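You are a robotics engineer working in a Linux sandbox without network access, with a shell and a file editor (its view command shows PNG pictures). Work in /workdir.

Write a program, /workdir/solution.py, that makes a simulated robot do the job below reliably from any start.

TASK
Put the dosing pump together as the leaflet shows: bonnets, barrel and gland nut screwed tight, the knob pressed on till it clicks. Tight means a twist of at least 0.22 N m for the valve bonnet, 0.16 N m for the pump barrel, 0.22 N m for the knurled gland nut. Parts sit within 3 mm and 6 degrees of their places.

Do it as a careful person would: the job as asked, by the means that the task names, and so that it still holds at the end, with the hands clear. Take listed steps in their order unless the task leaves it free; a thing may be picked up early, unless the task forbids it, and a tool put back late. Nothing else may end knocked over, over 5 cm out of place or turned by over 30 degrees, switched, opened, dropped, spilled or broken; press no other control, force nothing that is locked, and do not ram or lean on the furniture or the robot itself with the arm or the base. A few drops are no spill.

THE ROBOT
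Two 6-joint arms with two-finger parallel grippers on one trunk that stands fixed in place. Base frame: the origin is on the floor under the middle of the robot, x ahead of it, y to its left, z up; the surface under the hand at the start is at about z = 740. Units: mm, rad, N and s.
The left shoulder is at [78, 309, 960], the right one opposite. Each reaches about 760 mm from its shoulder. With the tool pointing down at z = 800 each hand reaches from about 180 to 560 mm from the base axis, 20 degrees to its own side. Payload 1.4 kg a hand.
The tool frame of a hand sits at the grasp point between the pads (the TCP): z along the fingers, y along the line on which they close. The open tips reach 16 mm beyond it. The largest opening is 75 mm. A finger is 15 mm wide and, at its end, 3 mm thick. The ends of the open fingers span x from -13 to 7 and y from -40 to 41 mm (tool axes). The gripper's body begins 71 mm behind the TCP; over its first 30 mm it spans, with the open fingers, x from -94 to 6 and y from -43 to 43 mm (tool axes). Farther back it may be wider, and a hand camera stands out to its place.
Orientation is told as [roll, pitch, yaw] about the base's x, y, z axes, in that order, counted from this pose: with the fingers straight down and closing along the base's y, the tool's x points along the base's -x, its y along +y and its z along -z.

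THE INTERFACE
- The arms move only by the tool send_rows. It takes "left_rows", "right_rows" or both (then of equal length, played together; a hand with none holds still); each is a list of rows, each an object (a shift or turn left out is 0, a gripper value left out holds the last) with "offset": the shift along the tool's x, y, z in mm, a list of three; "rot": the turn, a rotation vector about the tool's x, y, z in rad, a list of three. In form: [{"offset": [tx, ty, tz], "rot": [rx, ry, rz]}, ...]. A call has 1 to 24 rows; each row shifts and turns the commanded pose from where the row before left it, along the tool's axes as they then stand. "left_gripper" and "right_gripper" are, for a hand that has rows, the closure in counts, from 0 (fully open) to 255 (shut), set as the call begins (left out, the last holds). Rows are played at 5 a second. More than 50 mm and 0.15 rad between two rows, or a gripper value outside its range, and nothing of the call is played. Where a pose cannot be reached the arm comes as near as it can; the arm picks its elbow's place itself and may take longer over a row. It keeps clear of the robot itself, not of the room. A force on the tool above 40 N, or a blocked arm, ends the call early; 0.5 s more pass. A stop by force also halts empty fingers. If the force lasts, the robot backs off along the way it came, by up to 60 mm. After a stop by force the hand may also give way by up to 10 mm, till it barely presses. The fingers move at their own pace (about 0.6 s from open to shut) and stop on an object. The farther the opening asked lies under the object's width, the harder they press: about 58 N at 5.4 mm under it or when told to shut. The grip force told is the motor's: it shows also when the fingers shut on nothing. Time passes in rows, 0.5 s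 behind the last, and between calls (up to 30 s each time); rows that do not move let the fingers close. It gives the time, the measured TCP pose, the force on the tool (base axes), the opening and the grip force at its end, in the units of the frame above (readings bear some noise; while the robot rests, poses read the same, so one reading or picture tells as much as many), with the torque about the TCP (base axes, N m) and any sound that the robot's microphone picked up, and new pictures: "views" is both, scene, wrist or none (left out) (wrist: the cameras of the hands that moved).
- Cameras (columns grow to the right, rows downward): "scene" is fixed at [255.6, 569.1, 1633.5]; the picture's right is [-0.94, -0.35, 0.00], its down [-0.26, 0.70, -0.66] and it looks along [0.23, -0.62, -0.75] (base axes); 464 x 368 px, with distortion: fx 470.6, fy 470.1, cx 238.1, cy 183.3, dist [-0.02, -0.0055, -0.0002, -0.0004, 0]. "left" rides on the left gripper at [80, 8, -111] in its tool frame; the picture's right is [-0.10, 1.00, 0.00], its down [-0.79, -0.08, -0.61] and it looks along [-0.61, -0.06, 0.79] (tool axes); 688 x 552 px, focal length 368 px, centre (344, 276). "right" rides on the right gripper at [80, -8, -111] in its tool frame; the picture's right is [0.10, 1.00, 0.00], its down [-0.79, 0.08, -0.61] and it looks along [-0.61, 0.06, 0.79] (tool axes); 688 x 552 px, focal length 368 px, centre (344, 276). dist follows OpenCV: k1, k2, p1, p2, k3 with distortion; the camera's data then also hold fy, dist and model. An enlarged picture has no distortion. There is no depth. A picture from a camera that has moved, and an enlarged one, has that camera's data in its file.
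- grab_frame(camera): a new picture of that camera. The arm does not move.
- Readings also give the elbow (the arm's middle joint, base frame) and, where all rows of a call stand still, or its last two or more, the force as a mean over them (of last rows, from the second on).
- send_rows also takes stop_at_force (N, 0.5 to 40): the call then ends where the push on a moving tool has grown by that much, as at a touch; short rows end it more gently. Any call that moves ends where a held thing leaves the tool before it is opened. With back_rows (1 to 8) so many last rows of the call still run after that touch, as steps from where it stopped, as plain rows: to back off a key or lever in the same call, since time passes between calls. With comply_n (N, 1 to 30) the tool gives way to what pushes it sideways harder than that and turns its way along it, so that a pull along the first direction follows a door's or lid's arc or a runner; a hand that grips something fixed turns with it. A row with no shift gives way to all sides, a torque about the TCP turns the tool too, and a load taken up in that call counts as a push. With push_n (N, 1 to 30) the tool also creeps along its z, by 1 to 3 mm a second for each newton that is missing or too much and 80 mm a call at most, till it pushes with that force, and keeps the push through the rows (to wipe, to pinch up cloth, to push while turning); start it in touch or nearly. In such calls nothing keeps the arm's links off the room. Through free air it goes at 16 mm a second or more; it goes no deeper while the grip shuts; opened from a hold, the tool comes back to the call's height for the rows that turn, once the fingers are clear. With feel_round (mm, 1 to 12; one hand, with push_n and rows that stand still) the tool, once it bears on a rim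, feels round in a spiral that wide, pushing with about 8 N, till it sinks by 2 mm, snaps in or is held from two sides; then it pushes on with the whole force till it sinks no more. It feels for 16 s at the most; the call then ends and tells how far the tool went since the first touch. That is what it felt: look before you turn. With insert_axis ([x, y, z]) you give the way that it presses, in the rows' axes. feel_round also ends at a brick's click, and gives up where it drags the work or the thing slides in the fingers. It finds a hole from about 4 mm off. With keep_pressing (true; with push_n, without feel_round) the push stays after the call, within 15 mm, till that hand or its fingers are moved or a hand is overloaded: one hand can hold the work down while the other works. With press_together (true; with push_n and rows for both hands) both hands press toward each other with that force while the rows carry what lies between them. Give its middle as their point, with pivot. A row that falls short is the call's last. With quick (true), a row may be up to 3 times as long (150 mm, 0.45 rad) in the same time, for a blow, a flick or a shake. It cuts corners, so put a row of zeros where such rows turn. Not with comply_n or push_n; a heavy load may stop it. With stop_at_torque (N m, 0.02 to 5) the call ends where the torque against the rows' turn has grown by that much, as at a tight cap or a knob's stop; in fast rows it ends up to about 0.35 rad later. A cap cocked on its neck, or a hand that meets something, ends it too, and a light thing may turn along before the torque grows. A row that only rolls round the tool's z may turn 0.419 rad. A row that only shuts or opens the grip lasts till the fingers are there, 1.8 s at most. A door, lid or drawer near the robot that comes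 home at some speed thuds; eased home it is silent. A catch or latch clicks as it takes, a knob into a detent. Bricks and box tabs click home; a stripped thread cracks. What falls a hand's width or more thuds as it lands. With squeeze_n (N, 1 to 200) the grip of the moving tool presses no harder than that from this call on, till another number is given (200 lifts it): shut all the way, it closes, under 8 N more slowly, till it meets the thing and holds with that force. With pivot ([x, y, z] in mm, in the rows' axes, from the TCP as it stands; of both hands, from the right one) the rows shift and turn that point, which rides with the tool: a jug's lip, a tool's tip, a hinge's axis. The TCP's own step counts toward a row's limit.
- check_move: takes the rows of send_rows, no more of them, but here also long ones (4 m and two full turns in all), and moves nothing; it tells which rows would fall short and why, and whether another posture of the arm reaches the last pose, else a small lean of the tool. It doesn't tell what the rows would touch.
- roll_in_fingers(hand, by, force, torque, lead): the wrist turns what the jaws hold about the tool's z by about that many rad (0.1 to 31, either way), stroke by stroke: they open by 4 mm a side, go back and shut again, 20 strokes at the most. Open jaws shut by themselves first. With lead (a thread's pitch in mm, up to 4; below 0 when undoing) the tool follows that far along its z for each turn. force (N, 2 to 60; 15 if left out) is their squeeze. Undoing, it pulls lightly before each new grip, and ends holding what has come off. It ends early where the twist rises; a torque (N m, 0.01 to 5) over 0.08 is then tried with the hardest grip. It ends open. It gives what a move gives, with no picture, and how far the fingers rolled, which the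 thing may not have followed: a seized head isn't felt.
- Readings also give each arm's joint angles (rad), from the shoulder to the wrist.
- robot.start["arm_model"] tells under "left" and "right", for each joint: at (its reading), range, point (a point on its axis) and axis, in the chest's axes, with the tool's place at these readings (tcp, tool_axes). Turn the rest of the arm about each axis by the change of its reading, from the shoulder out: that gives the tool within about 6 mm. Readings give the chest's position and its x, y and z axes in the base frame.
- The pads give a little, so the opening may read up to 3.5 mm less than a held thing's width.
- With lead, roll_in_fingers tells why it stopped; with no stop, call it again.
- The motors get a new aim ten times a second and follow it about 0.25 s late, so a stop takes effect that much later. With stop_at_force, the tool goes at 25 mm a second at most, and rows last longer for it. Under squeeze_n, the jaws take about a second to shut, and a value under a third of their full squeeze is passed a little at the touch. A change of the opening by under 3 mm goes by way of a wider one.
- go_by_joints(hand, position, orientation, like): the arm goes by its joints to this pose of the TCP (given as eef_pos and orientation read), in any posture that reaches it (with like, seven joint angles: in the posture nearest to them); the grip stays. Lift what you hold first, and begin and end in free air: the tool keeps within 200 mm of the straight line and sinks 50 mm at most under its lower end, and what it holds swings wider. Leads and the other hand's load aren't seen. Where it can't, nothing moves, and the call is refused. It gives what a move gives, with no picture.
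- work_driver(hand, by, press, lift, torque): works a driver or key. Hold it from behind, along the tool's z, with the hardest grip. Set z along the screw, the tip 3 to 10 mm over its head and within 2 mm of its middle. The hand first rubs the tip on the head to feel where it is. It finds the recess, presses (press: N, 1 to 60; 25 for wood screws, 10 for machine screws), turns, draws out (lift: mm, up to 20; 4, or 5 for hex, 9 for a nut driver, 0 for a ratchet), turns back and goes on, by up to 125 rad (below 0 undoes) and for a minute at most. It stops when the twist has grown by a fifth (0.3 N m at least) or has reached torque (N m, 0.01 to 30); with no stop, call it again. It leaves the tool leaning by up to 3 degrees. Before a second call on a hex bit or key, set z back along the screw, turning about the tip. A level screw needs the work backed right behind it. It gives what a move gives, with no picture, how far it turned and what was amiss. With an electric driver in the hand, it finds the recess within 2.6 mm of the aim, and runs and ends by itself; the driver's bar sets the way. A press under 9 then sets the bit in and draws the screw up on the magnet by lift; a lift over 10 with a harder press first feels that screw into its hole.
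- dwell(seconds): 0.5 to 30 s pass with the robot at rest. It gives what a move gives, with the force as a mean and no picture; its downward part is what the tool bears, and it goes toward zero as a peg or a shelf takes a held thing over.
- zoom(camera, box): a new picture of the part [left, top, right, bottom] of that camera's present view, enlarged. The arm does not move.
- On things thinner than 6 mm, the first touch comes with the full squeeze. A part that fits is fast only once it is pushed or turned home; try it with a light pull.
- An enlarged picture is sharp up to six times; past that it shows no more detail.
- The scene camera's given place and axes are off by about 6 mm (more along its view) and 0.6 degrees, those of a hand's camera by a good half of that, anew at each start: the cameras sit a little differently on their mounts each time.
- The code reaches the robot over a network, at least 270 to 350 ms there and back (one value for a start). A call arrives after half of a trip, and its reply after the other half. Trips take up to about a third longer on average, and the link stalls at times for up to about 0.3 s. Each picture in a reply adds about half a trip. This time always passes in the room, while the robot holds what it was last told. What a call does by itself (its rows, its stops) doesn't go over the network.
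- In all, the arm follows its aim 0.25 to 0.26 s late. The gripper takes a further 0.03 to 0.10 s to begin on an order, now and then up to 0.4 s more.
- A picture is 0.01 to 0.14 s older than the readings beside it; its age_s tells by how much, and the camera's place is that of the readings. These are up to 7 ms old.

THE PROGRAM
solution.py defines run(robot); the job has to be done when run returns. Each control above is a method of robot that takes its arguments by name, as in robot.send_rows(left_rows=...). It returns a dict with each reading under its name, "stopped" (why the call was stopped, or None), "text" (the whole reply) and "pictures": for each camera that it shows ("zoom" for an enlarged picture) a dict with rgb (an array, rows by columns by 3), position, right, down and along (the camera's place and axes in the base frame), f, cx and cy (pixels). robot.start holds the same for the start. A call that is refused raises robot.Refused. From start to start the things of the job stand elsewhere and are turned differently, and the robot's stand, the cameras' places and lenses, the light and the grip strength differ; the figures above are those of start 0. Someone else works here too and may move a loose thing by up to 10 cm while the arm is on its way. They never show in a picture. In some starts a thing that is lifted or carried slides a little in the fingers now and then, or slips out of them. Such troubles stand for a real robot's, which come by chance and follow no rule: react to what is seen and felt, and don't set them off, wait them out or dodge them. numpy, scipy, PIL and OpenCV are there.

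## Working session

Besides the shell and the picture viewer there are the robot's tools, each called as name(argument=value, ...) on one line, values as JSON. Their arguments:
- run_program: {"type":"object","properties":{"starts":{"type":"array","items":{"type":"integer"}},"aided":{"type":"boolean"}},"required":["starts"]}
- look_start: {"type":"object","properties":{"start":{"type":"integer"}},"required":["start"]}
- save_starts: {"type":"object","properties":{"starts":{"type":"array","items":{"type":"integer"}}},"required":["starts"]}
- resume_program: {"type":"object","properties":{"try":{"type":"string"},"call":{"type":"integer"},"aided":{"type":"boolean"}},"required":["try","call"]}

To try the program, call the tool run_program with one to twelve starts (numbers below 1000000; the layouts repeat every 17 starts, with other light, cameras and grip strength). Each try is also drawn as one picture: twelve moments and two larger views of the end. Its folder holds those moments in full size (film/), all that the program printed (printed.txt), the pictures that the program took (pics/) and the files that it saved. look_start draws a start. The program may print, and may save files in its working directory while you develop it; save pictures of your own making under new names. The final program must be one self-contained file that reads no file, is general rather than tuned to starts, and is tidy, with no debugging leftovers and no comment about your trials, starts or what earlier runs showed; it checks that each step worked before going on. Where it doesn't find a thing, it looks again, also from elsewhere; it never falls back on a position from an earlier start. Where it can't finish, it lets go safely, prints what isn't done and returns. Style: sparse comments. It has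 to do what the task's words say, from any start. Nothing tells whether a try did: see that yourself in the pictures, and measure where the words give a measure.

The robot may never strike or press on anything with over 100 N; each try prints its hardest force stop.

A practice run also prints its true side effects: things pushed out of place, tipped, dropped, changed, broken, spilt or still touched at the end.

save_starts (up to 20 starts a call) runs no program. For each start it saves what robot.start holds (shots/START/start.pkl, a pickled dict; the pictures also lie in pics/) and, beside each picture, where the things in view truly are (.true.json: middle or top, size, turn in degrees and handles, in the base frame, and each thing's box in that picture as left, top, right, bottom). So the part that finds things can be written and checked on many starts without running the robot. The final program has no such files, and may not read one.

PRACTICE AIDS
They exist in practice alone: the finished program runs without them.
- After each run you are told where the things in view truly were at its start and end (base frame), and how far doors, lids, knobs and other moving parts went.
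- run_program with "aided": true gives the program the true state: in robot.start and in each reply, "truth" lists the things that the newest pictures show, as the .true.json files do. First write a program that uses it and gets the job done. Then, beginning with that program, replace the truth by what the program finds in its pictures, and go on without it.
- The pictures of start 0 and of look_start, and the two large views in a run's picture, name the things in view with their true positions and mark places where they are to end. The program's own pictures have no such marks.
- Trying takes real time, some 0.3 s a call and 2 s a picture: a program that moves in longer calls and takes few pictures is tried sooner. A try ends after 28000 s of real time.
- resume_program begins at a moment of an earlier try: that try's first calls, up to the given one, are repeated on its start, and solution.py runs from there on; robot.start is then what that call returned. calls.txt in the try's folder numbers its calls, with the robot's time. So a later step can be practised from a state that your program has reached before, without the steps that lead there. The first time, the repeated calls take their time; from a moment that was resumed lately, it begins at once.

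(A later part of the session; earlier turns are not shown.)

```bash
cd /workdir && cat src/arm.py src/plan.py
```

```text
# How far each joint trails its command while it moves, and how much more for each metre of lever that it bears.
FRICTION, BEARING = rad([.41, .43, .28, .56, .68, .61]), rad([0, 2.08, 2.07, 4.5, 0, 0])
STIFFNESS = np.array([75, 75, 75, 10, 10, 10])
WEIGHT = {"bonnet": 1.5, "barrel": 1.5, "nut": 1.5, "piston": 1.2}
ROW_SHIFT, ROW_TURN = 48, 0.145


class Trouble(Exception):
    """A step didn't work out."""


class Stopped(Trouble):
    """The robot ended a move early."""


class Misheld(Trouble):
    """The load has to be set down and taken anew."""


class Lost(Trouble):
    """A part isn't where it should be; it was last known at `place`."""

    def __init__(self, kind, place, why):
        super().__init__(f"the {kind} {why}")
        self.kind, self.place = kind, place


def steps_between(A, B, shift, turn):
    angle = rotvec(A[:3, :3].T @ B[:3, :3])
    n = int(np.ceil(max(norm(B[:3, 3] - A[:3, 3]) / shift, norm(angle) / turn, 1e-6)))
    t = np.arange(1, n + 1)[:, None] / n
    return pose(A[:3, :3] @ rot(t * angle), A[:3, 3] + t * (B[:3, 3] - A[:3, 3]))


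class Arm:
    def __init__(self, robot, world, hand):
        self.robot, self.world, self.hand = robot, world, hand
        self.rig = Rig(world, robot.start, hand)
        self.chain, self.side = self.rig.chain, 1 if hand == "left" else -1
        self.load, self.tilt, self.clicked, self.barred = None, np.zeros(3), False, []
        self.sense, self.command, self.table = np.zeros(6), None, np.array([80., 108, 139])
        self.note(robot.start)

    def note(self, reply):
        self.reply, self.q = reply, self.chain.ik(read_pose(reply, self.hand))[0]
        self.width = reply[self.hand + "_gripper_width"]
        self.clicked |= any(line.startswith("heard") and ("snap" in line or "click" in line) for line in reply.get("text", "").split("\n"))

    @property
    def pose(self):
        return self.rig.tool(self.q, self.sense)

    def anchor(self):
        """Rows are steps from the commanded pose; a move by the joints makes that pose known."""
        T = shifted(self.chain.fk(self.q), 2 * UP)
        angles = Rotation.from_matrix(T[:3, :3] @ DOWN).as_euler("xyz")
        self.command = self.chain.fk(self.q)
        with suppress(self.robot.Refused):
            self.note(self.robot.go_by_joints(hand=self.hand, position=T[:3, 3].tolist(), orientation=angles.tolist(),
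                                              like=self.reply[self.hand + "_joint angles"]))
            self.command = T

    def send(self, commands=(), still=1, opening=None, **options):
        """Play commanded joint angles, one to a row."""
        if self.command is None and len(commands):
            self.anchor()
        rows = []
        low, high = self.chain.range.T
        for goal in self.chain.fk(np.clip(np.reshape(commands, (-1, 6)), low + .01, high - .01)):
            for T in steps_between(self.command, goal, ROW_SHIFT, ROW_TURN):
                step = inv(self.command) @ T
                rows.append({"offset": step[:3, 3].tolist(), "rot": rotvec(step[:3, :3]).tolist()})
                self.command = T
        rows += [{}] * still
        if opening is not None:
            options[self.hand + "_gripper"] = int(round(255 * (1 - np.clip(opening / 75, 0, 1))))
        views = options.pop("views", "none")
        for part in np.array_split(np.arange(len(rows)), [*range(len(rows) % 24 or 24, len(rows), 24)]):
            last = part[-1] == len(rows) - 1
            self.note(self.robot.send_rows(**{self.hand + "_rows": [rows[i] for i in part]}, **options,
                                           views=views if last else "none"))
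            stopped, short = self.reply["stopped"], "out of reach" in self.reply["text"]
            if stopped or short:
                log("STOP", self.reply["stopped"], [line for line in self.reply["text"].split("\n") if "reach" in line])
                self.command = self.chain.fk(self.q) if "is now the measured one" in self.reply["text"] else None
            if short and len(commands) and not stopped:
                stopped = "out of reach"
                self.barred.append(self.q)
            if self.load is not None and (self.width < 4 or "left the tool" in str(stopped)):
                load, self.load = self.load, None
                raise Lost(load.shape.kind, apply(self.pose, load.middle), "fell from the fingers")
            if stopped:
                raise Stopped(f"the {self.hand} arm was stopped: {stopped}")

    def friction(self, q):
        return self.sense * (FRICTION + BEARING * np.abs(self.rig.levers(q)))

    def lag(self, q):
        """How far the joints trail their commands, from friction and under the load's weight."""
        if self.load is None:
            return self.friction(q)
        return self.friction(q) - WEIGHT.get(self.load.shape.kind, 0) * self.rig.levers(q, self.load.middle) / STIFFNESS

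    def lead(self, path, play=rad(.08)):
        """Commands that draw the joints along a path in spite of their lag."""
        commands, before = [], self.q
        for q in path:
            self.sense = np.clip(self.sense + (q - before) / play, -1, 1)
            commands.append(q + self.lag(q))
            before = q
        return np.array(commands)

    def release(self, opening):
        """Relax the joints and open the fingers."""
        self.load = None
        with suppress(Stopped):
            self.send([self.q], still=1)
        self.send(still=3, opening=opening)

    def push(self, force):
        """Press the load straight down, by commanding the soft joints beyond where they stand."""
        goal = self.q + self.friction(self.q) + force * self.rig.levers(self.q, self.load.middle) / STIFFNESS
        self.send(np.linspace(self.q + self.lag(self.q) + self.trim, goal, 5)[1:], still=3)

    def paced(self, path, speed, final):
        """A joint path in steps of `speed` mm to a row that shorten to `final` at its end."""
        path = np.vstack([self.q, path])
        T = self.chain.fk(path)
        turns = norm(rotvec(T[:-1, :3, :3].transpose(0, 2, 1) @ T[1:, :3, :3]), axis=1)
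        way = np.r_[0, np.cumsum(np.maximum(norm(np.diff(T[:, :3, 3], axis=0), axis=1), 300 * turns) + 1e-6)]
        left, step = [0], final
        while left[-1] < way[-1]:
            left.append(left[-1] + step)
            step = min(speed, 1.6 * step, max(speed / 3, (way[-1] - left[-1]) / 2))
        marks = way[-1] * (1 - np.array(left[-2::-1]) / left[-1])
        return np.stack([np.interp(marks, way, joint) for joint in path.T], 1)

    def follow(self, path, speed=40, final=4, **options):
        self.send(self.lead(self.paced(path, speed, final)), **options)

    @property
    def trim(self):
        """By how much the joints trail their commands more than was expected."""
        return np.zeros(6) if self.command is None else self.chain.ik(self.command)[0] - self.q - self.lag(self.q)

    @property
    def foot(self):
        return PINCH if self.load is None else self.load.middle - self.load.axis * self.load.shape.height / 2

    def tipped(self, T, tilt):
        R, foot = rot(tilt), apply(T, self.foot)
        return pose(R @ T[:3, :3], foot + R @ (T[:3, 3] - foot))

    def lean_in(self, T):
        """A small tilt that, dying out on the way down from a pose, keeps every joint moving: none then sticks."""
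        tilts = np.stack(np.meshgrid(*[rad([-2.5, 0, 2.5])] * 3), -1).reshape(-1, 3)
        end = self.rig.joints(shifted(T, -RUN_UP * UP))[0]
        plain, moves = end - self.rig.joints(T)[0], end - self.rig.joints(self.tipped(T, tilts))[0]
        against = np.abs(plain) * (plain * moves < 0)
        return tilts[((np.abs(moves) / [.4, 1, .8, 1, 1, 1]).min(1) - 3 * against.sum(1)).argmax()]

    def approaches(self, above, afresh=False):
        """Trims for tries at one way down; before each new try the hand rises, so that the joints lag as they did."""
        trims = []
        for _ in range(5):
            trims.append(self.trim)
            if afresh or len(trims) > 1:
                sense = self.sense
                self.follow(self.line(above), 8, 4, still=0)
                self.sense = sense
            yield np.mean(trims[-3:], 0)

    def carry_on(self, goals, speed, trim=None, **options):
        """Go on through true poses with the trim that the joints need now, or needed on such a way before."""
        trim = self.trim if trim is None else trim
        path = np.vstack([self.line(goal, start) for start, goal in zip([self.pose] + goals, goals)])
        self.send(self.lead(self.paced(path, speed, 1), rad(.3)) + trim, **options)

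    def line(self, T, start=None):
        """Joint angles along the straight way to a true pose."""
        return self.rig.joints(steps_between(self.pose if start is None else start, T, 3, .02), self.sense)[0]

    def look(self, box=None):
        """A picture from the hand camera at rest; with a box, an enlarged part of it."""
        if box is None:
            picture = self.robot.grab_frame(camera=self.hand)["pictures"][self.hand]
        else:
            picture = self.robot.zoom(camera=self.hand, box=[int(n) for n in box])["pictures"]["zoom"]
        return self.develop(picture)

    def develop(self, picture):
        pixels = picture["rgb"][::4, ::4].reshape(-1, 3).astype(float)
        blue = pixels[(pixels[:, 2] > 1.35 * pixels[:, 0]) & (pixels[:, 2] > 60)]
        if len(blue) > .1 * len(pixels):
            self.table = np.median(blue, 0)
        view = View(picture["rgb"], picture["f"], np.array([picture["cx"], picture["cy"]]) - .5,
                    np.ones(picture["rgb"].shape[:2], np.uint8), self.table)
        view.free &= mask_fingers(view, inv(self.rig.mount), self.width, 1.2)
        q = self.chain.ik(camera_pose(picture) @ inv(self.rig.told_mount))[0]
        return Look(self.rig, q, self.sense.copy(), view)

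    def glance(self):
        """The picture that came with the last move."""
        return self.develop(self.reply["pictures"][self.hand])

    def close_up(self, points, margin=8):
        """An enlarged picture of these points of the world."""
        lens = self.robot.start["pictures"][self.hand]
        h, w = lens["rgb"].shape[:2]
        P = apply(inv(self.pose @ self.rig.mount), points)
        uv = P[:, :2] / P[:, 2:] * lens["f"] + [lens["cx"], lens["cy"]]
        half = np.ptp(uv, axis=0) / 2 + margin * lens["f"] / P[:, 2].min()
        half = np.array([w, h]) * np.clip((half / [w, h]).max(), 1 / 12, .5)
        middle = np.clip((uv.min(0) + uv.max(0)) / 2, half, [w, h] - half)
        return self.look(np.round(np.r_[middle - half, middle + half]))

    def find_fingers(self):
        """Place the camera on the hand by what it shows of the open fingers."""
        view = self.close_up(apply(self.pose, finger_edges(self.width)[0]), 14).view
        view.free[2:-2, 2:-2] = 1
        tool, score = fit_fingers(view, inv(self.rig.told_mount), 75)
        if score > .6:
            self.rig.finger_mount = inv(tool)
        return score > .6


# Where the fingertips end above a part's bottom, and the width between the pads there.
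GRIP = {"seat": (10, 28), "poppet": (15, 19), "spring": (4, 14), "ring": (1.8, 39), "bush": (8.5, 38), "bonnet": (29, 30),
        "barrel": (42, 40), "nut": (14, 50), "piston": (68, 12), "knob": (7, 26)}
# The tilt from which a part still falls back on its bottom, and the tilt with which it lies on its side.
TIPPING = {"seat": .25, "spring": .3, "ring": .5, "bush": .4, "bonnet": .3, "barrel": .28, "nut": .4, "piston": .14, "knob": .35}
LYING = {"bonnet": 1.8, "barrel": 1.66, "piston": 1.69}
PINCH, RUN_UP, HOVER = np.array([0, 0, 9.0]), 20, 18
TURNS, LEANS = rad(np.arange(-115, 116, 5.)), rad(np.r_[-40, -37, -34, -30:45:5, 43:60:2, 62, 65])
Load = namedtuple("Load", "shape middle axis")


def box_points(low, high, step):
    grid = np.stack(np.meshgrid(*[np.linspace(a, b, int((b - a) / step) + 2) for a, b in zip(low, high)]), -1).reshape(-1, 3)
    return grid[((grid == low) | (grid == high)).any(1)]


BODY = np.vstack([box_points([-92, -44, -100], [6, 44, -64], 14), box_points([-80, -40, -200], [-8, 40, -100], 25),
                  box_points([0, -12, -132], [80, 12, -116], 20),
                  apply(pose(rot([0, -.66, 0]), [80, 0, -111]), box_points([-12, -21, -23], [12, 21, 0], 14))])

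# The hand as the robot sees it when it keeps clear of itself: middles and radii.
BALLS = np.array([[-21, 0, -16.5, 47], [-38, 0, -68, 71], [-44, 0, -166, 38], [90, 0, -112, 19]])


@lru_cache
def hand_points(width):
    """Points on the hand, in the tool's frame."""
    points = []
    for z in (15, 11, 6, 0, -7, -14, -22, -30, -40, -52, -62):
        near, far, thick = (np.interp(-z, -FINGER[:, 0], FINGER[:, k]) for k in (1, 2, 3))
        points += [(x, side * (width / 2 + y), z) for x in np.linspace(near, far, 3 + int(z < 0) + int(z < -25))
                   for y in (0, thick) for side in (1, -1)]
    return np.vstack([points, BODY])


def part_points(shape, middle, axis):
    x, a = unit(np.cross(axis, [.3, .5, .2])), np.arange(10)[:, None] * np.pi / 5
    circle = np.cos(a) * x + np.sin(a) * np.cross(axis, x)
    return np.vstack([middle + (z - shape.height / 2) * axis + r * circle for r, z in shape.hull])


def outline(arm, opening):
    """Points on the hand and on its load."""
    return np.vstack([hand_points(opening)] + ([] if arm.load is None else [part_points(*arm.load)]))


def screened(C, place, solids):
    """How far something is in the line of sight from each of these cameras to a place, from 0 to 1."""
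    line = place + np.linspace(.05, .8, 30)[:, None] * (C[..., None, :3, 3] - place)
    near = [solid for solid in solids if isinstance(solid, Box) or 10 < norm(level(solid.middle - place)) < 200]
    return np.max([ramp(solid.distance(line).min(-1), 5, -1) for solid in near], 0, initial=0)


def clearances(T, points, solids):
    """The gaps at each tool pose between the points and the table and each solid; more is asked far from the tips."""
    P, extra = apply(T, points), .07 * np.clip(norm((points - PINCH)[:, ::2], axis=1) - 8, 0, 80)
    gaps = [(P[..., 2] - TABLE - extra).min(-1)]
    for solid in solids:
        near = np.abs(P - solid.middle).max(-1) < solid.size + 30
        if near.any():
            gap = np.full(near.shape, 99.)
            gap[near] = solid.distance(P[near])
            gaps.append((gap - extra).min(-1))
    return np.array(gaps)


def crowding(T, points, solids):
    gaps = clearances(T, points, solids)
    return np.where(gaps > 0, np.maximum(4 / (gaps.clip(0) + .7) - .25, 0), np.inf).sum(0)


def body_gap(arm, q):
    """How far the hand is from the beam that the arms stand on and from the arm's own foot."""
    def outside(*d):
        return norm(np.maximum(d, 0), axis=0) + np.minimum(np.max(d, 0), 0) - BALLS[:, 3]

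    x, y, z = np.moveaxis(apply(arm.chain.fk(q), BALLS[:, :3]), -1, 0)
    foot = np.hypot(x - arm.chain.base[0], y - arm.chain.base[1])
    return np.minimum(outside(x - 162, np.abs(y) - 435, z - 848), outside(foot - 60, z - 1010)).min(-1)


def strain(arm, T):
    """The joint angles for tool poses, and a cost that grows toward the arm's limits and is infinite past them."""
    q, stretch = arm.rig.joints(T)
    low, high = arm.chain.range.T
    true = q + np.maximum(arm.rig.bend(q, 0), 0)
    room, gap = np.degrees(np.minimum(q - low, high - true).min(-1)), body_gap(arm, q)
    stretch = np.maximum(stretch, np.cos((q[..., 2] - arm.chain.zero[2]) / 2))
    cost = 3 * ramp(stretch, .9, .995) ** 2 + 2 * ramp(room, 10, 1.5) ** 2 + 4 * ramp(gap, 35, 0) ** 2
    cost += ramp(abs(q[..., 4] - np.pi / 2), .3, 1.3) + sum(5 * ramp(norm(q - barred, axis=-1), .4, .1) for barred in arm.barred)
    return q, np.where((room > 1.5) & (stretch < .995) & (gap > 0), cost, np.inf)


def held(shape, lean, tips, tilt=0):
    """A part between the fingers when they lean so far and it is tilted so far; their tips end `tips` above its bottom."""
    def reach(slant):
        slant = min(abs(slant), 1.2)
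        return 6 * np.cos(slant) + 5.8 * np.sin(slant)

    axis, vertical = attitude(0, lean + tilt)[2], attitude(0, lean)[2]
    middle = (shape.height / 2 - tips - reach(lean + tilt)) * axis
    return Load(shape, PINCH + middle - max(0, middle @ vertical + reach(lean) + 1.8 - shape.rest(tilt)) * vertical, axis)


def at_the_tips(load, lean):
    """The same grip, but higher up and with the part further out, for a little more reach."""
    return load._replace(middle=load.middle + np.array([4, 0, -2.5]) @ attitude(0, lean))


def at_the_edge(load):
    """The same grip, but higher up and with the part near the fingers' straight edge, for a part that stands at a wall."""
    return load._replace(middle=load.middle + [2.5, 0, 3])


def slant(load):
    """The lean of the fingers at which the load is upright."""
    return np.arctan2(-load.axis[0], -load.axis[2])


def carrying(load, middle, heading, tilt=0):
    """Tool poses that hold a load with its middle there and its top tilted so far toward the heading."""
    forward = unit(np.cross([0, 1, 0], load.axis))
    R = rot(np.multiply.outer(heading, UP)) @ rot([0, tilt, 0]) @ np.array([forward, np.cross(load.axis, forward), load.axis])
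    return pose(R, middle - R @ load.middle)


def bearing(v):
    return np.arctan2(v[1], v[0])


def effort(arm, T, rise, widths, solids):
    """The cost of coming down to each tool pose from `rise` above it."""
    cost = np.max([strain(arm, shifted(T, height * UP))[1] for height in (0, rise, rise + RUN_UP)], 0)
    ok = np.isfinite(cost)
    if ok.any():
        points = np.vstack([hand_points(width) for width in widths])
        cost[ok] += np.max([crowding(shifted(T[ok], height * UP), points, solids) for height in (0, 10, rise)], 0)
    return cost


def best_heading(arm, load, middle, rise, widths, solids, tilt=0, turns=TURNS):
    """The cheapest heading to come down on a place, and its cost."""
    headings = bearing(middle[:2] - arm.chain.base) + turns
    T = carrying(load, middle, headings, tilt)
    cost = effort(arm, T, rise, widths, solids) + .1 * np.abs(np.sin(turns))
    cost += 1.2 * screened(shifted(T @ arm.rig.mount, rise * UP), middle, solids)
    return cost.min(), headings[cost.argmin()]


def widest_stroke(arm, load, middle, rise, width, solids):
    """The headings between which the hand can swing furthest round a part."""
    headings = bearing(middle[:2] - arm.chain.base) + TURNS
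    T = carrying(load, middle, headings)
    ok = strain(arm, T)[1] < 1.6
    if ok.any():
        ok[ok] = crowding(T[ok], hand_points(width), solids) < 1.6
    runs = np.flatnonzero(np.diff(np.r_[0, ok, 0])).reshape(-1, 2)
    low, high = max(runs, key=np.ptp, default=(0, 1))
    entry = effort(arm, T[low:high], rise, [width], solids) + .1 * np.arange(high - low)[::-1]
    return (headings[high - 1], headings[low], headings[low + entry.argmin()]) if np.isfinite(entry.min()) else (0, 0, 0)


def route(arm, goal, solids, opening):
    """A joint path to a tool pose, clear of the solids and as low as can be."""
    ends, points = np.array([arm.q, arm.rig.joints(goal)[0]]), np.vstack([hand_points(round(arm.width)), outline(arm, opening)])
    best, widest = None, -np.inf
    for height, pull in [(height, pull) for pull in (0, 70, 150) for height in (0, 800, 830, 860, 890, 920, 950, 990)]:
        vias = [ends[0], raised(arm, ends[0], height, pull), raised(arm, ends[1], height, pull), ends[1]]
        path = np.vstack([np.linspace(a, b, int(norm(b - a) / .02) + 2) for a, b in zip(vias, vias[1:])])
        T = arm.rig.tool(path)
        gaps = clearances(T, points, solids).min(0)
        wanted = np.min([np.full(len(T), 16)] + [min(gaps[k], 16) - 1.5 + .15 * norm(T[:, :3, 3] - T[k, :3, 3], axis=1) for k in (0, -1)], 0)
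        spare = (gaps - wanted).min() - 30 * np.isinf(strain(arm, T[5:-5])[1]).mean() if len(T) > 10 else (gaps - wanted).min()
        if spare > widest:
            best, widest = path, spare
        if spare > -.5:
            break
    if widest < -12:
        raise Trouble(f"the {arm.hand} hand finds no free way")
    return best


def raised(arm, q, height, pull):
    """The posture lifted to a height and drawn toward the shoulder, leaning more where the arm needs it."""
    T = arm.rig.tool(q)
    out = unit(np.r_[T[:2, 3] - arm.chain.base, 0])
    pull = min(pull, max(0, norm(T[:2, 3] - arm.chain.base) - 330))
    place = T[:3, 3] + max(0, height - T[2, 3]) * UP - pull * out
    if norm(place - T[:3, 3]) < 1:
        return q
    options, cost = strain(arm, pose(rot(np.multiply.outer(rad(np.arange(0, 40, 3.)), np.cross(out, UP))) @ T[:3, :3], place))
    return options[(cost + .15 * np.arange(len(cost))).argmin()] if np.isfinite(cost).any() else q
```

```bash
cd /workdir && sed -n 1,400p src/job.py
```

```text
# Survey poses: distance and bearing from the shoulder, height, lean, turn of the heading.
SURVEY = [(320, 45, 960, 0, -10), (455, 40, 1000, 24, 0), (455, 8, 1000, 24, 0), (455, -24, 1000, 24, 0),
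          (320, -42, 960, 0, 10), (240, -5, 910, -25, 0)]
Find = namedtuple("Find", "value look sight place axis")
LIKELY, CERTAIN = .72, 1.05
FLAT = np.array([[np.cos(a), np.sin(a), 0] for a in np.arange(12) * np.pi / 12])


def cheapest(options):
    return min(options, key=lambda option: option[0], default=(np.inf,))


class Cell:
    """Both arms over the table: moving about and looking."""

    def __init__(self, robot):
        self.scene = Scene()
        self.arms = [Arm(robot, self.scene, hand) for hand in ("right", "left")]
        self.parked, self.sweeps = set(), 0

    @property
    def carrier(self):
        return next((arm for arm in self.arms if arm.load is not None), None)

    def solids(self, *but):
        return [solid for solid in self.scene.things + self.scene.boxes if solid not in but]

    def go(self, arm, T, **options):
        for other in self.arms:
            if other is not arm:
                self.park(other)
        self.parked.discard(arm)
        arm.follow(route(arm, T, self.solids(), options.get("opening", round(arm.width))), **options)

    def park(self, arm):
        if arm not in self.parked:
            arm.follow(route(arm, pose(attitude(arm.side * 1.1, .1), [200, 570 * arm.side, 990]), self.solids(), 40))
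            self.parked.add(arm)

    def look_from(self, arm, T):
        self.go(arm, T, still=4, views="wrist", **{"opening": 75} if arm.load is None else {})
        picture = arm.reply["pictures"][arm.hand]
        if arm.rig.finger_mount is arm.rig.told_mount and arm.load is None:
            arm.find_fingers()
        return arm.develop(picture)

    def sweep(self):
        """Arms and poses that show the whole table, from other places each time."""
        swing, self.sweeps = (0, 13, -9)[self.sweeps % 3], self.sweeps + 1
        for arm in self.arms:
            for distance, angle, height, lean, turn in SURVEY:
                a = rad(angle + swing) * arm.side
                place = np.r_[arm.chain.base + distance * np.array([np.cos(a), np.sin(a)]), height]
                T = pose(attitude(a + rad(turn) * arm.side, rad(lean)), place)
                if clearances(T, hand_points(75), self.solids()).min() > 15:
                    yield arm, T

    def viewpoints(self, place, pitch, count, *used):
        """Arms and poses that show a place from about that far off the vertical, each along a new line of sight."""
        turn, more, distance = np.array(list(product(np.arange(-3, 4) * .4, rad([0, 10, 20, 30, 40]), (230, 280, 330)))).T
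        options, used = [], list(used)
        for arm in [self.carrier] if self.carrier else self.arms:
            heading = bearing(place[:2] - arm.chain.base) + turn
            R, rays = attitude(heading, pitch + more - rad(16 if arm.load is None else 8)), attitude(heading, pitch + more)[..., 2]
            T = pose(R, place - distance[:, None] * rays - R @ arm.rig.mount[:3, 3])
            cost = strain(arm, T)[1] + 3 * crowding(T, outline(arm, 75), self.solids()) + 3 * more + distance / 300
            cost += .5 * np.abs(turn) + .8 * (arm in self.parked) + 5 * screened(T @ arm.rig.mount, place, self.solids())
            options += zip(cost, rays, [arm] * len(T), T)
        for cost, ray, arm, T in sorted(options, key=lambda option: option[0]):
            if count and np.isfinite(cost) and all(ray @ other < .93 for other in used):
                count, used = count - 1, used + [ray]
                yield arm, T

    def survey(self):
        looks = []
        while self.scene.pump is None:
            if self.sweeps == 3:
                raise Trouble("the pump's body can't be found")
            looks = []
            for arm, T in self.sweep():
                with suppress(Trouble):
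                    looks.append(self.look_from(arm, T))
            self.scene.make_sense(looks)
        for place in self.scene.glints(looks):
            if len(self.scene.of("spring")) < 2:
                with suppress(Trouble):
                    self.seek_spring(place)

    def coil_at(self, place, axes, *used):
        """The spring near a place, if there is one, and the line of sight to it."""
        for arm, T in self.viewpoints(place, rad(12), 1, *used):
            self.observe(arm, self.look_from(arm, T))
            look = arm.close_up(place[None], 30)
            C, hint = look.camera, Thing(World(), SHAPES["spring"], place, UP, None, 1)
            middle, clear = apply(inv(C), place), self.scene.unhidden(look, hint, -8)
            sight = fit_coil(look.view, middle, axes @ C[:3, :3], 14, lambda P: clear(P - middle))
            sight = fit_coil(look.view, sight.middle, sight.axis, 2, lambda P: clear(P - middle))
            log("spring?", place, sight.score, apply(C, sight.middle), C[:3, :3] @ sight.axis)
            if sight.score > LEAST["spring"] and all(norm(apply(C, sight.middle) - t.middle) > 10 for t in self.scene.things):
                return self.scene.settle(look, sight), C[:3, :3] @ unit(sight.middle)
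        return None, None

    def seek_spring(self, place):
        """A coil looks the same when mirrored along the line of sight: one that seems to lie gets a second look."""
        if any(norm(level(spring.middle - place)) < 12 for spring in self.scene.of("spring")):
            return None
        spring, ray = self.coil_at(place, np.vstack([UP, FLAT]))
        if spring is not None and spring.axis is not UP:
            self.scene.forget(spring)
            axes = np.array([spring.axis, spring.axis - 2 * ray * (ray @ spring.axis)])
            second = self.coil_at(spring.middle.copy(), axes, ray)[0]
            if second is not None:
                return second
            self.scene.things.append(spring)
        return spring

    def spot(self, arm, shape, places):
        """The best sight of a part that enlarged pictures give at any of these places."""
        best = Find(0, None, None, None, None)
        for place in places:
            look = arm.close_up(place[None], shape.size + 14)
            value, sight = self.scene.recognise(look, Thing(World(), shape, place, UP, None, 1))
            place = apply(look.camera, sight.middle)
            log("stray?", shape.kind, value, sight.score, place, look.camera[:3, :3] @ sight.axis)
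            if value > best.value and self.scene.vacant(look, place, shape) and self.scene.in_workspace(place):
                best = Find(value, look, sight, place, look.camera[:3, :3] @ sight.axis)
            if best.value > CERTAIN:
                break
        return best

    def confirm(self, first):
        """Add a part that plainly stands there, or that shows alike from two sides; tells whether it is added."""
        shape, finds = first.sight.shape, [first]
        if first.value > CERTAIN and first.axis[2] > .97:
            return self.scene.settle(first.look, first.sight)
        for arm, T in self.viewpoints(first.place, rad(18), 3, unit(first.place - first.look.camera[:3, 3])):
            self.observe(arm, self.look_from(arm, T))
            new = self.spot(arm, shape, [first.place])
            if new.value < .6 or first.value + new.value < 2 * LIKELY:
                break
            for old in finds:
                alike = abs(old.axis @ new.axis) if shape.kind == "ring" else old.axis @ new.axis
                if alike > .93 and norm(old.place - new.place) < 20:
                    thing = self.scene.settle(new.look, new.sight)
                    self.scene.see(old.look, thing, old.sight)
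                    self.scene.solve()
                    return thing
            finds.append(new)

    def search(self, kind, near=None):
        """Look for a loose part round a place, behind the pump and all over the table; tells whether it is found."""
        log("SEARCH", kind, near)
        round_it = () if near is None else self.viewpoints(np.r_[near[:2], TABLE + 10], rad(10), 3)
        behind = (view for place in self.scene.nooks() for view in self.viewpoints(place, rad(10), 1))
        refuted = []

        def fresh(places):
            return [place for place in places if all(norm(place - other) > 12 for other in refuted)]

        for arm, T in chain(round_it, behind, self.sweep()):
            look = self.look_from(arm, T)
            self.observe(arm, look)
            if kind == "spring":
                places = fresh(self.scene.glints([look])[:3])
                if any(self.seek_spring(place) for place in places):
                    return True
                refuted += places
                continue
            best = self.spot(arm, SHAPES[kind], fresh(self.scene.strays(look, SHAPES[kind], False))[:2])
            if best.value < CERTAIN:
                fallen = self.spot(arm, SHAPES[kind], fresh(self.scene.strays(look, SHAPES[kind], True))[:4])
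                best = max(best, fallen, key=lambda find: find.value)
            if best.value > LIKELY:
                if self.confirm(best):
                    log("FOUND", kind, self.scene.things[-1].middle, self.scene.things[-1].axis, truth(arm, kind, best.place))
                    return True
                refuted.append(best.place)
        return False

    def observe(self, arm, look, strained=False):
        """Update the scene and the pose of the load from a picture, and follow parts that someone has moved."""
        if strained:
            look.spread = Rig.STRAINED
        look.shows_load = arm.load is not None and self.check_load(arm, look)
        self.scene.track(look)
        for thing in [] if strained else [t for t in self.scene.things if t.loose and t.axis is UP and t.kind != "spring"]:
            if not look.shows(thing) and self.scene.in_plain_view(look, thing):
                self.scene.forget(thing)
                places = [place for place in self.scene.strays(look, thing.shape, False) if norm(place - thing.middle) < 130]
                find = self.spot(arm, thing.shape, places[:3])
                if find.value > .95 and (find.axis[2] < .97 or self.scene.mismatch(look, thing, find.sight) > 60):
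                    self.scene.settle(find.look, find.sight)
                    log("MOVED", thing.kind, thing.middle, self.scene.things[-1].middle)
                    continue
                self.scene.things.append(thing)
                if find.value > .95:
                    self.scene.see(look, thing, find.sight)
                    self.scene.solve()

    def check_load(self, arm, look):
        """Correct the load's pose in the fingers, also when it has slid; tells whether it is seen."""
        shape, middle, axis = arm.load
        M, view = arm.rig.mount, look.view

        def fit(middle, axis, slack):
            middle, axis = apply(inv(M), middle), axis @ M[:3, :3]
            if shape.kind == "spring":
                return fit_coil(view, middle, axis, 1.5 * slack)
            sight = view.reduced(140, 2).refine(shape, middle, axis, slack, depth=.02)
            return view.reduced(140, 5).refine(shape, sight.middle, sight.axis, .4, depth=.02)

        sight, least = fit(middle, axis, 2.5), LEAST.get(shape.kind, .5)
        if sight.score < least + .1 and shape.kind != "spring":
            slides = np.stack(np.meshgrid(np.arange(-10, 10.1), 0, np.arange(-6, 14.1)), -1).reshape(-1, 3)
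            guesses = []
            for angle in rad(np.arange(-45, 46, 5)):
                R = rot([0, angle, 0])
                places = PINCH + R @ (middle - PINCH) + slides
                values = merit(shape, view.reduced(140, 1.3).scores(shape, apply(inv(M), places), R @ axis @ M[:3, :3], 120))
                guesses.append((.06 * abs(angle) - values.max(), places[values.argmax()], R @ axis))
            slid = fit(*cheapest(guesses)[1:], 1.5)
            sight = slid if slid.score > max(sight.score, least) + .05 else sight
        R, ray = block_diag(M[:3, :3], M[:3, :3]), np.r_[sight.middle, 0, 0, 0]
        miss = np.r_[apply(M, sight.middle) - middle, M[:3, :3] @ sight.axis - axis]
        doubt = R @ (sight.covariance + .02 ** 2 * np.outer(ray, ray)) @ R.T
        log("   load", shape.kind, sight.score, miss[:3], np.degrees(miss[3:]))
        if sight.score > least:
            prior, down = np.diag(np.r_[.8, .3, .8, .03, .01, .03] ** 2), np.r_[arm.pose[2, :3], 0, 0, 0]
            if miss @ np.linalg.solve(prior + doubt, miss) > 20:
                prior = np.diag(np.r_[2, .3, 2, .15, .01, .15] ** 2) + 4 ** 2 * np.outer(down, down)
                log("   SLID")
            change = prior @ np.linalg.solve(prior + doubt, miss)
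            arm.load = Load(shape, middle + change[:3], unit(axis + change[3:]))
        view.hide(shape, apply(inv(M), arm.load.middle), arm.load.axis @ M[:3, :3])
        return sight.score > least

    def inspect(self, arm, thing=None):
        """Look at a thing and at the load, enlarged if the last picture doesn't show them; gives the picture used."""
        look, points = arm.glance(), []
        self.observe(arm, look)
        if thing in self.scene.things and not look.shows(thing):
            points.append(part_points(thing.shape, thing.middle, thing.axis))
        if arm.load is not None and not look.shows_load:
            points.append(apply(arm.pose, part_points(*arm.load)))
        if points:
            look = arm.close_up(np.vstack(points), 12)
            self.observe(arm, look)
        return look

    def hover(self, arm, T, thing=None, **options):
        """Come slowly down to a pose over a thing and look; the way further down is then rehearsed."""
        arm.tilt = arm.lean_in(T)
        self.go(arm, arm.tipped(shifted(T, RUN_UP * UP), 2 * arm.tilt), still=0, **options)
        arm.anchor()
        arm.follow(arm.line(arm.tipped(T, arm.tilt)), 2, 1, still=3, views="wrist")
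        return self.inspect(arm, thing)

    def back_off(self):
        """Rise clear of wherever a step went wrong."""
        for arm in self.arms:
            if arm not in self.parked:
                if arm.load is None:
                    arm.send(still=3, opening=min(75, round(arm.width) + 12))
                for _ in range(8):
                    if clearances(arm.pose, outline(arm, round(arm.width)), self.solids()).min() > 14:
                        break
                    T = arm.rig.tool(raised(arm, arm.q, arm.pose[2, 3] + 20, 0), arm.sense)
                    arm.follow(arm.line(T), 7, 5, still=0)
                arm.command = None


Hold = namedtuple("Hold", "cost arm load heading tilt")
DRAG = 70
SPOTS = np.array([[x, y, TABLE] for x in range(220, 460, 15) for y in range(-420, 421, 15)])


def headroom(shape, tilt=0):
    """How far the fingers rise to be well above a part that they were round."""
    return (shape.height - GRIP[shape.kind][0] if abs(np.sin(tilt)) < .5 else shape.radius) + 22


def widest_grip(shape, tilt):
    """The fingers may meet a lying part where it is thickest."""
    return GRIP[shape.kind][1] if abs(np.sin(tilt)) < .5 else round(2 * shape.radius)


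class Handling(Cell):
    """Taking parts and setting them down."""

    def __init__(self, robot):
        super().__init__(robot)
        self.used = []

    def round_about(self, thing):
        """The solids other than a part itself and what it sits on."""
        return self.solids(*[t for t in self.scene.things if t is thing or not t.loose and norm(level(t.middle - thing.middle)) < 10])

    def holds(self, thing, solids):
        """All ways in which an arm can take a part; those that were tried in vain cost more."""
        shape = thing.shape
        axes = [thing.axis] + [-thing.axis] * (thing.kind in ("spring", "ring"))
        ways = [(bearing(axis * side), side * np.arccos(axis[2])) for axis in axes for side in (1, -1)]
        if abs(thing.axis[2]) > .97:
            ways = [(None, np.pi * (thing.axis[2] < 0))]
        walls = [box for box in self.scene.boxes if box.top > thing.top and box.distance(thing.middle) < shape.radius + 8]
        brushed = [Box(solid.T, solid.half - [3, 3, 0]) if solid in walls else solid for solid in solids]
        for arm, (heading, tilt) in product(self.arms, ways):
            outward = bearing(thing.middle[:2] - arm.chain.base)
            turns = TURNS if heading is None else np.array([(heading - outward + np.pi) % (2 * np.pi) - np.pi])
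            rise, opening = headroom(shape, tilt), widest_grip(shape, tilt) + 14
            for lean in LEANS:
                load = held(shape, lean, GRIP[thing.kind][0], tilt)
                grips = [(0, load, solids)] + [(3, at_the_edge(load), brushed)] * bool(walls)
                for extra, load, around in grips + [(2, at_the_tips(load, lean), solids)] * int(lean >= rad(45)):
                    cost, best = best_heading(arm, load, thing.middle, rise, [opening], around, tilt, turns)
                    cost += sum(arm is old.arm and shape is old.load.shape and load.axis @ old.load.axis > .99 for old in self.used[:-1])
                    if np.isfinite(cost):
                        yield Hold(cost + extra + .3 * (arm in self.parked) + .5 * abs(lean - rad(15)), arm, load, best, tilt)

    def best_hold(self, holds, middle, rise, solids, care=1, tilt=0, turns=TURNS):
        """The hold that also suits setting the part down at a place, with the cost of both."""
        best = np.inf, None
        for hold in sorted(holds, key=lambda hold: hold.cost):
            lean = (slant(hold.load) - tilt + np.pi) % (2 * np.pi) - np.pi
            cost = hold.cost + care * ramp(abs(lean), rad(28), rad(48)) ** 2
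            if cost < best[0] and -.8 < lean < 1.4:
                width = GRIP[hold.load.shape.kind][1] + 9
                cost += best_heading(hold.arm, hold.load, middle, rise, [width], solids, tilt, turns)[0]
                best = cheapest([best, (cost, hold)])
        return best

    def free_spots(self, shape, solids):
        """Places on the mat with room round them, those in front of the pump first."""
        room = np.min([solid.distance(SPOTS + 5 * UP) for solid in solids], 0) - shape.radius
        value = np.minimum(room, 55) - .1 * norm(SPOTS - [310, self.scene.pump[1, 3] / 2, TABLE], axis=1)
        fit = (room > 22) & self.scene.in_workspace(SPOTS, -20)
        return SPOTS[peaks(SPOTS, np.where(fit, value, -np.inf), 70, 6, -np.inf)]

    def settings(self, holds, solids, upright):
        """Ways to set a part down on the table: the cost, the hold, the place of its middle, its tilt and headings."""
        shape = holds[0].load.shape
        ways = [(4 * (shape.kind == "poppet"), 0, TURNS)]
        if not upright:
            ways += [(2, TIPPING[shape.kind], TURNS)] if shape.kind in TIPPING else []
            ways += [(0, side * LYING.get(shape.kind, np.pi / 2), TURNS[[k]]) for k in (23, 17, 29, 10, 36, 2, 44) for side in (1, -1)]
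        for spot, (extra, tilt, turns) in product(self.free_spots(shape, solids), ways):
            middle = spot + shape.rest(tilt) * UP
            cost, hold = self.best_hold(holds, middle, HOVER, solids, 1, tilt, turns)
            if np.isfinite(cost):
                yield cost + extra, hold, middle, tilt, turns

    def take(self, thing, hold):
        _, arm, load, heading, tilt = hold
        width = widest_grip(thing.shape, tilt)
        self.used.append(hold)
        log("take", thing.kind, thing.middle, hold.cost, arm.hand, np.degrees([slant(load), heading, tilt]))
        above = shifted(carrying(load, thing.middle, heading, tilt), headroom(thing.shape, tilt) * UP)
        look = self.hover(arm, above, thing, opening=width + 14, squeeze_n=200)
        if thing not in self.scene.things:
            raise Trouble(f"the {thing.kind} was moved")
        if not look.shows(thing) and self.scene.in_plain_view(look, thing):
            self.scene.forget(thing)
            raise Lost(thing.kind, thing.middle, "isn't where it was")
        if abs(thing.axis[2]) < .97:
            heading = bearing(thing.axis * np.sign(thing.axis[:2] @ [np.cos(heading), np.sin(heading)]))
        T = carrying(load, thing.middle, heading, tilt)
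        if headroom(thing.shape, tilt) > 45:
            arm.carry_on([shifted(T, 14 * UP)], 4, still=2)
        for attempt, trim in enumerate(arm.approaches(shifted(T, 18 * UP))):
            arm.carry_on([T], 3, trim, still=3)
            off = norm(arm.pose[:3, 3] - T[:3, 3])
            log("  down", arm.pose[:3, 3] - T[:3, 3])
            if off < 3 + .6 * attempt or off > 9:
                break
        if off > 5.5:
            raise Trouble(f"the fingers don't get round the {thing.kind}")
        arm.send(still=5, opening=0)
        log("  shut", arm.width, arm.reply[arm.hand + "_finger_force"])
        T, under = arm.pose, [t for t in self.solids(thing) if t not in self.round_about(thing)]
        self.scene.forget(thing)
        if not GRIP[thing.kind][1] - 5 < arm.width < width + 3:
            raise Lost(thing.kind, thing.middle, "didn't come between the fingers")
        axis = thing.axis @ T[:3, :3]
        arm.load = Load(thing.shape, apply(inv(T), thing.middle) * [1, 0, 1], unit(axis * [1, 0, 1]) * np.sign(axis @ load.axis))
        rise = max([25] + [t.top + HOVER - thing.bottom[2] for t in under])
        with suppress(Stopped):
            arm.follow(arm.line(shifted(T, rise * UP)), 8, 4)
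        if arm.pose[2, 3] < T[2, 3] + rise / 3:
            arm.release(width + 14)
            raise Lost(thing.kind, thing.middle, "doesn't lift")

    def lower(self, arm, goal, rise, solids, within, tries, tilt=0, turns=TURNS):
        """Bring the load down; `goal` gives the place of its middle for each height left. Returns how far off it ends."""
        shape, middle, axis = arm.load
        cost, heading = best_heading(arm, arm.load, goal(0), rise, [round(arm.width) + 9], solids, tilt, turns)
        if np.isinf(cost):
            raise Misheld(f"the {shape.kind} is held so that it can't get to its place")
```

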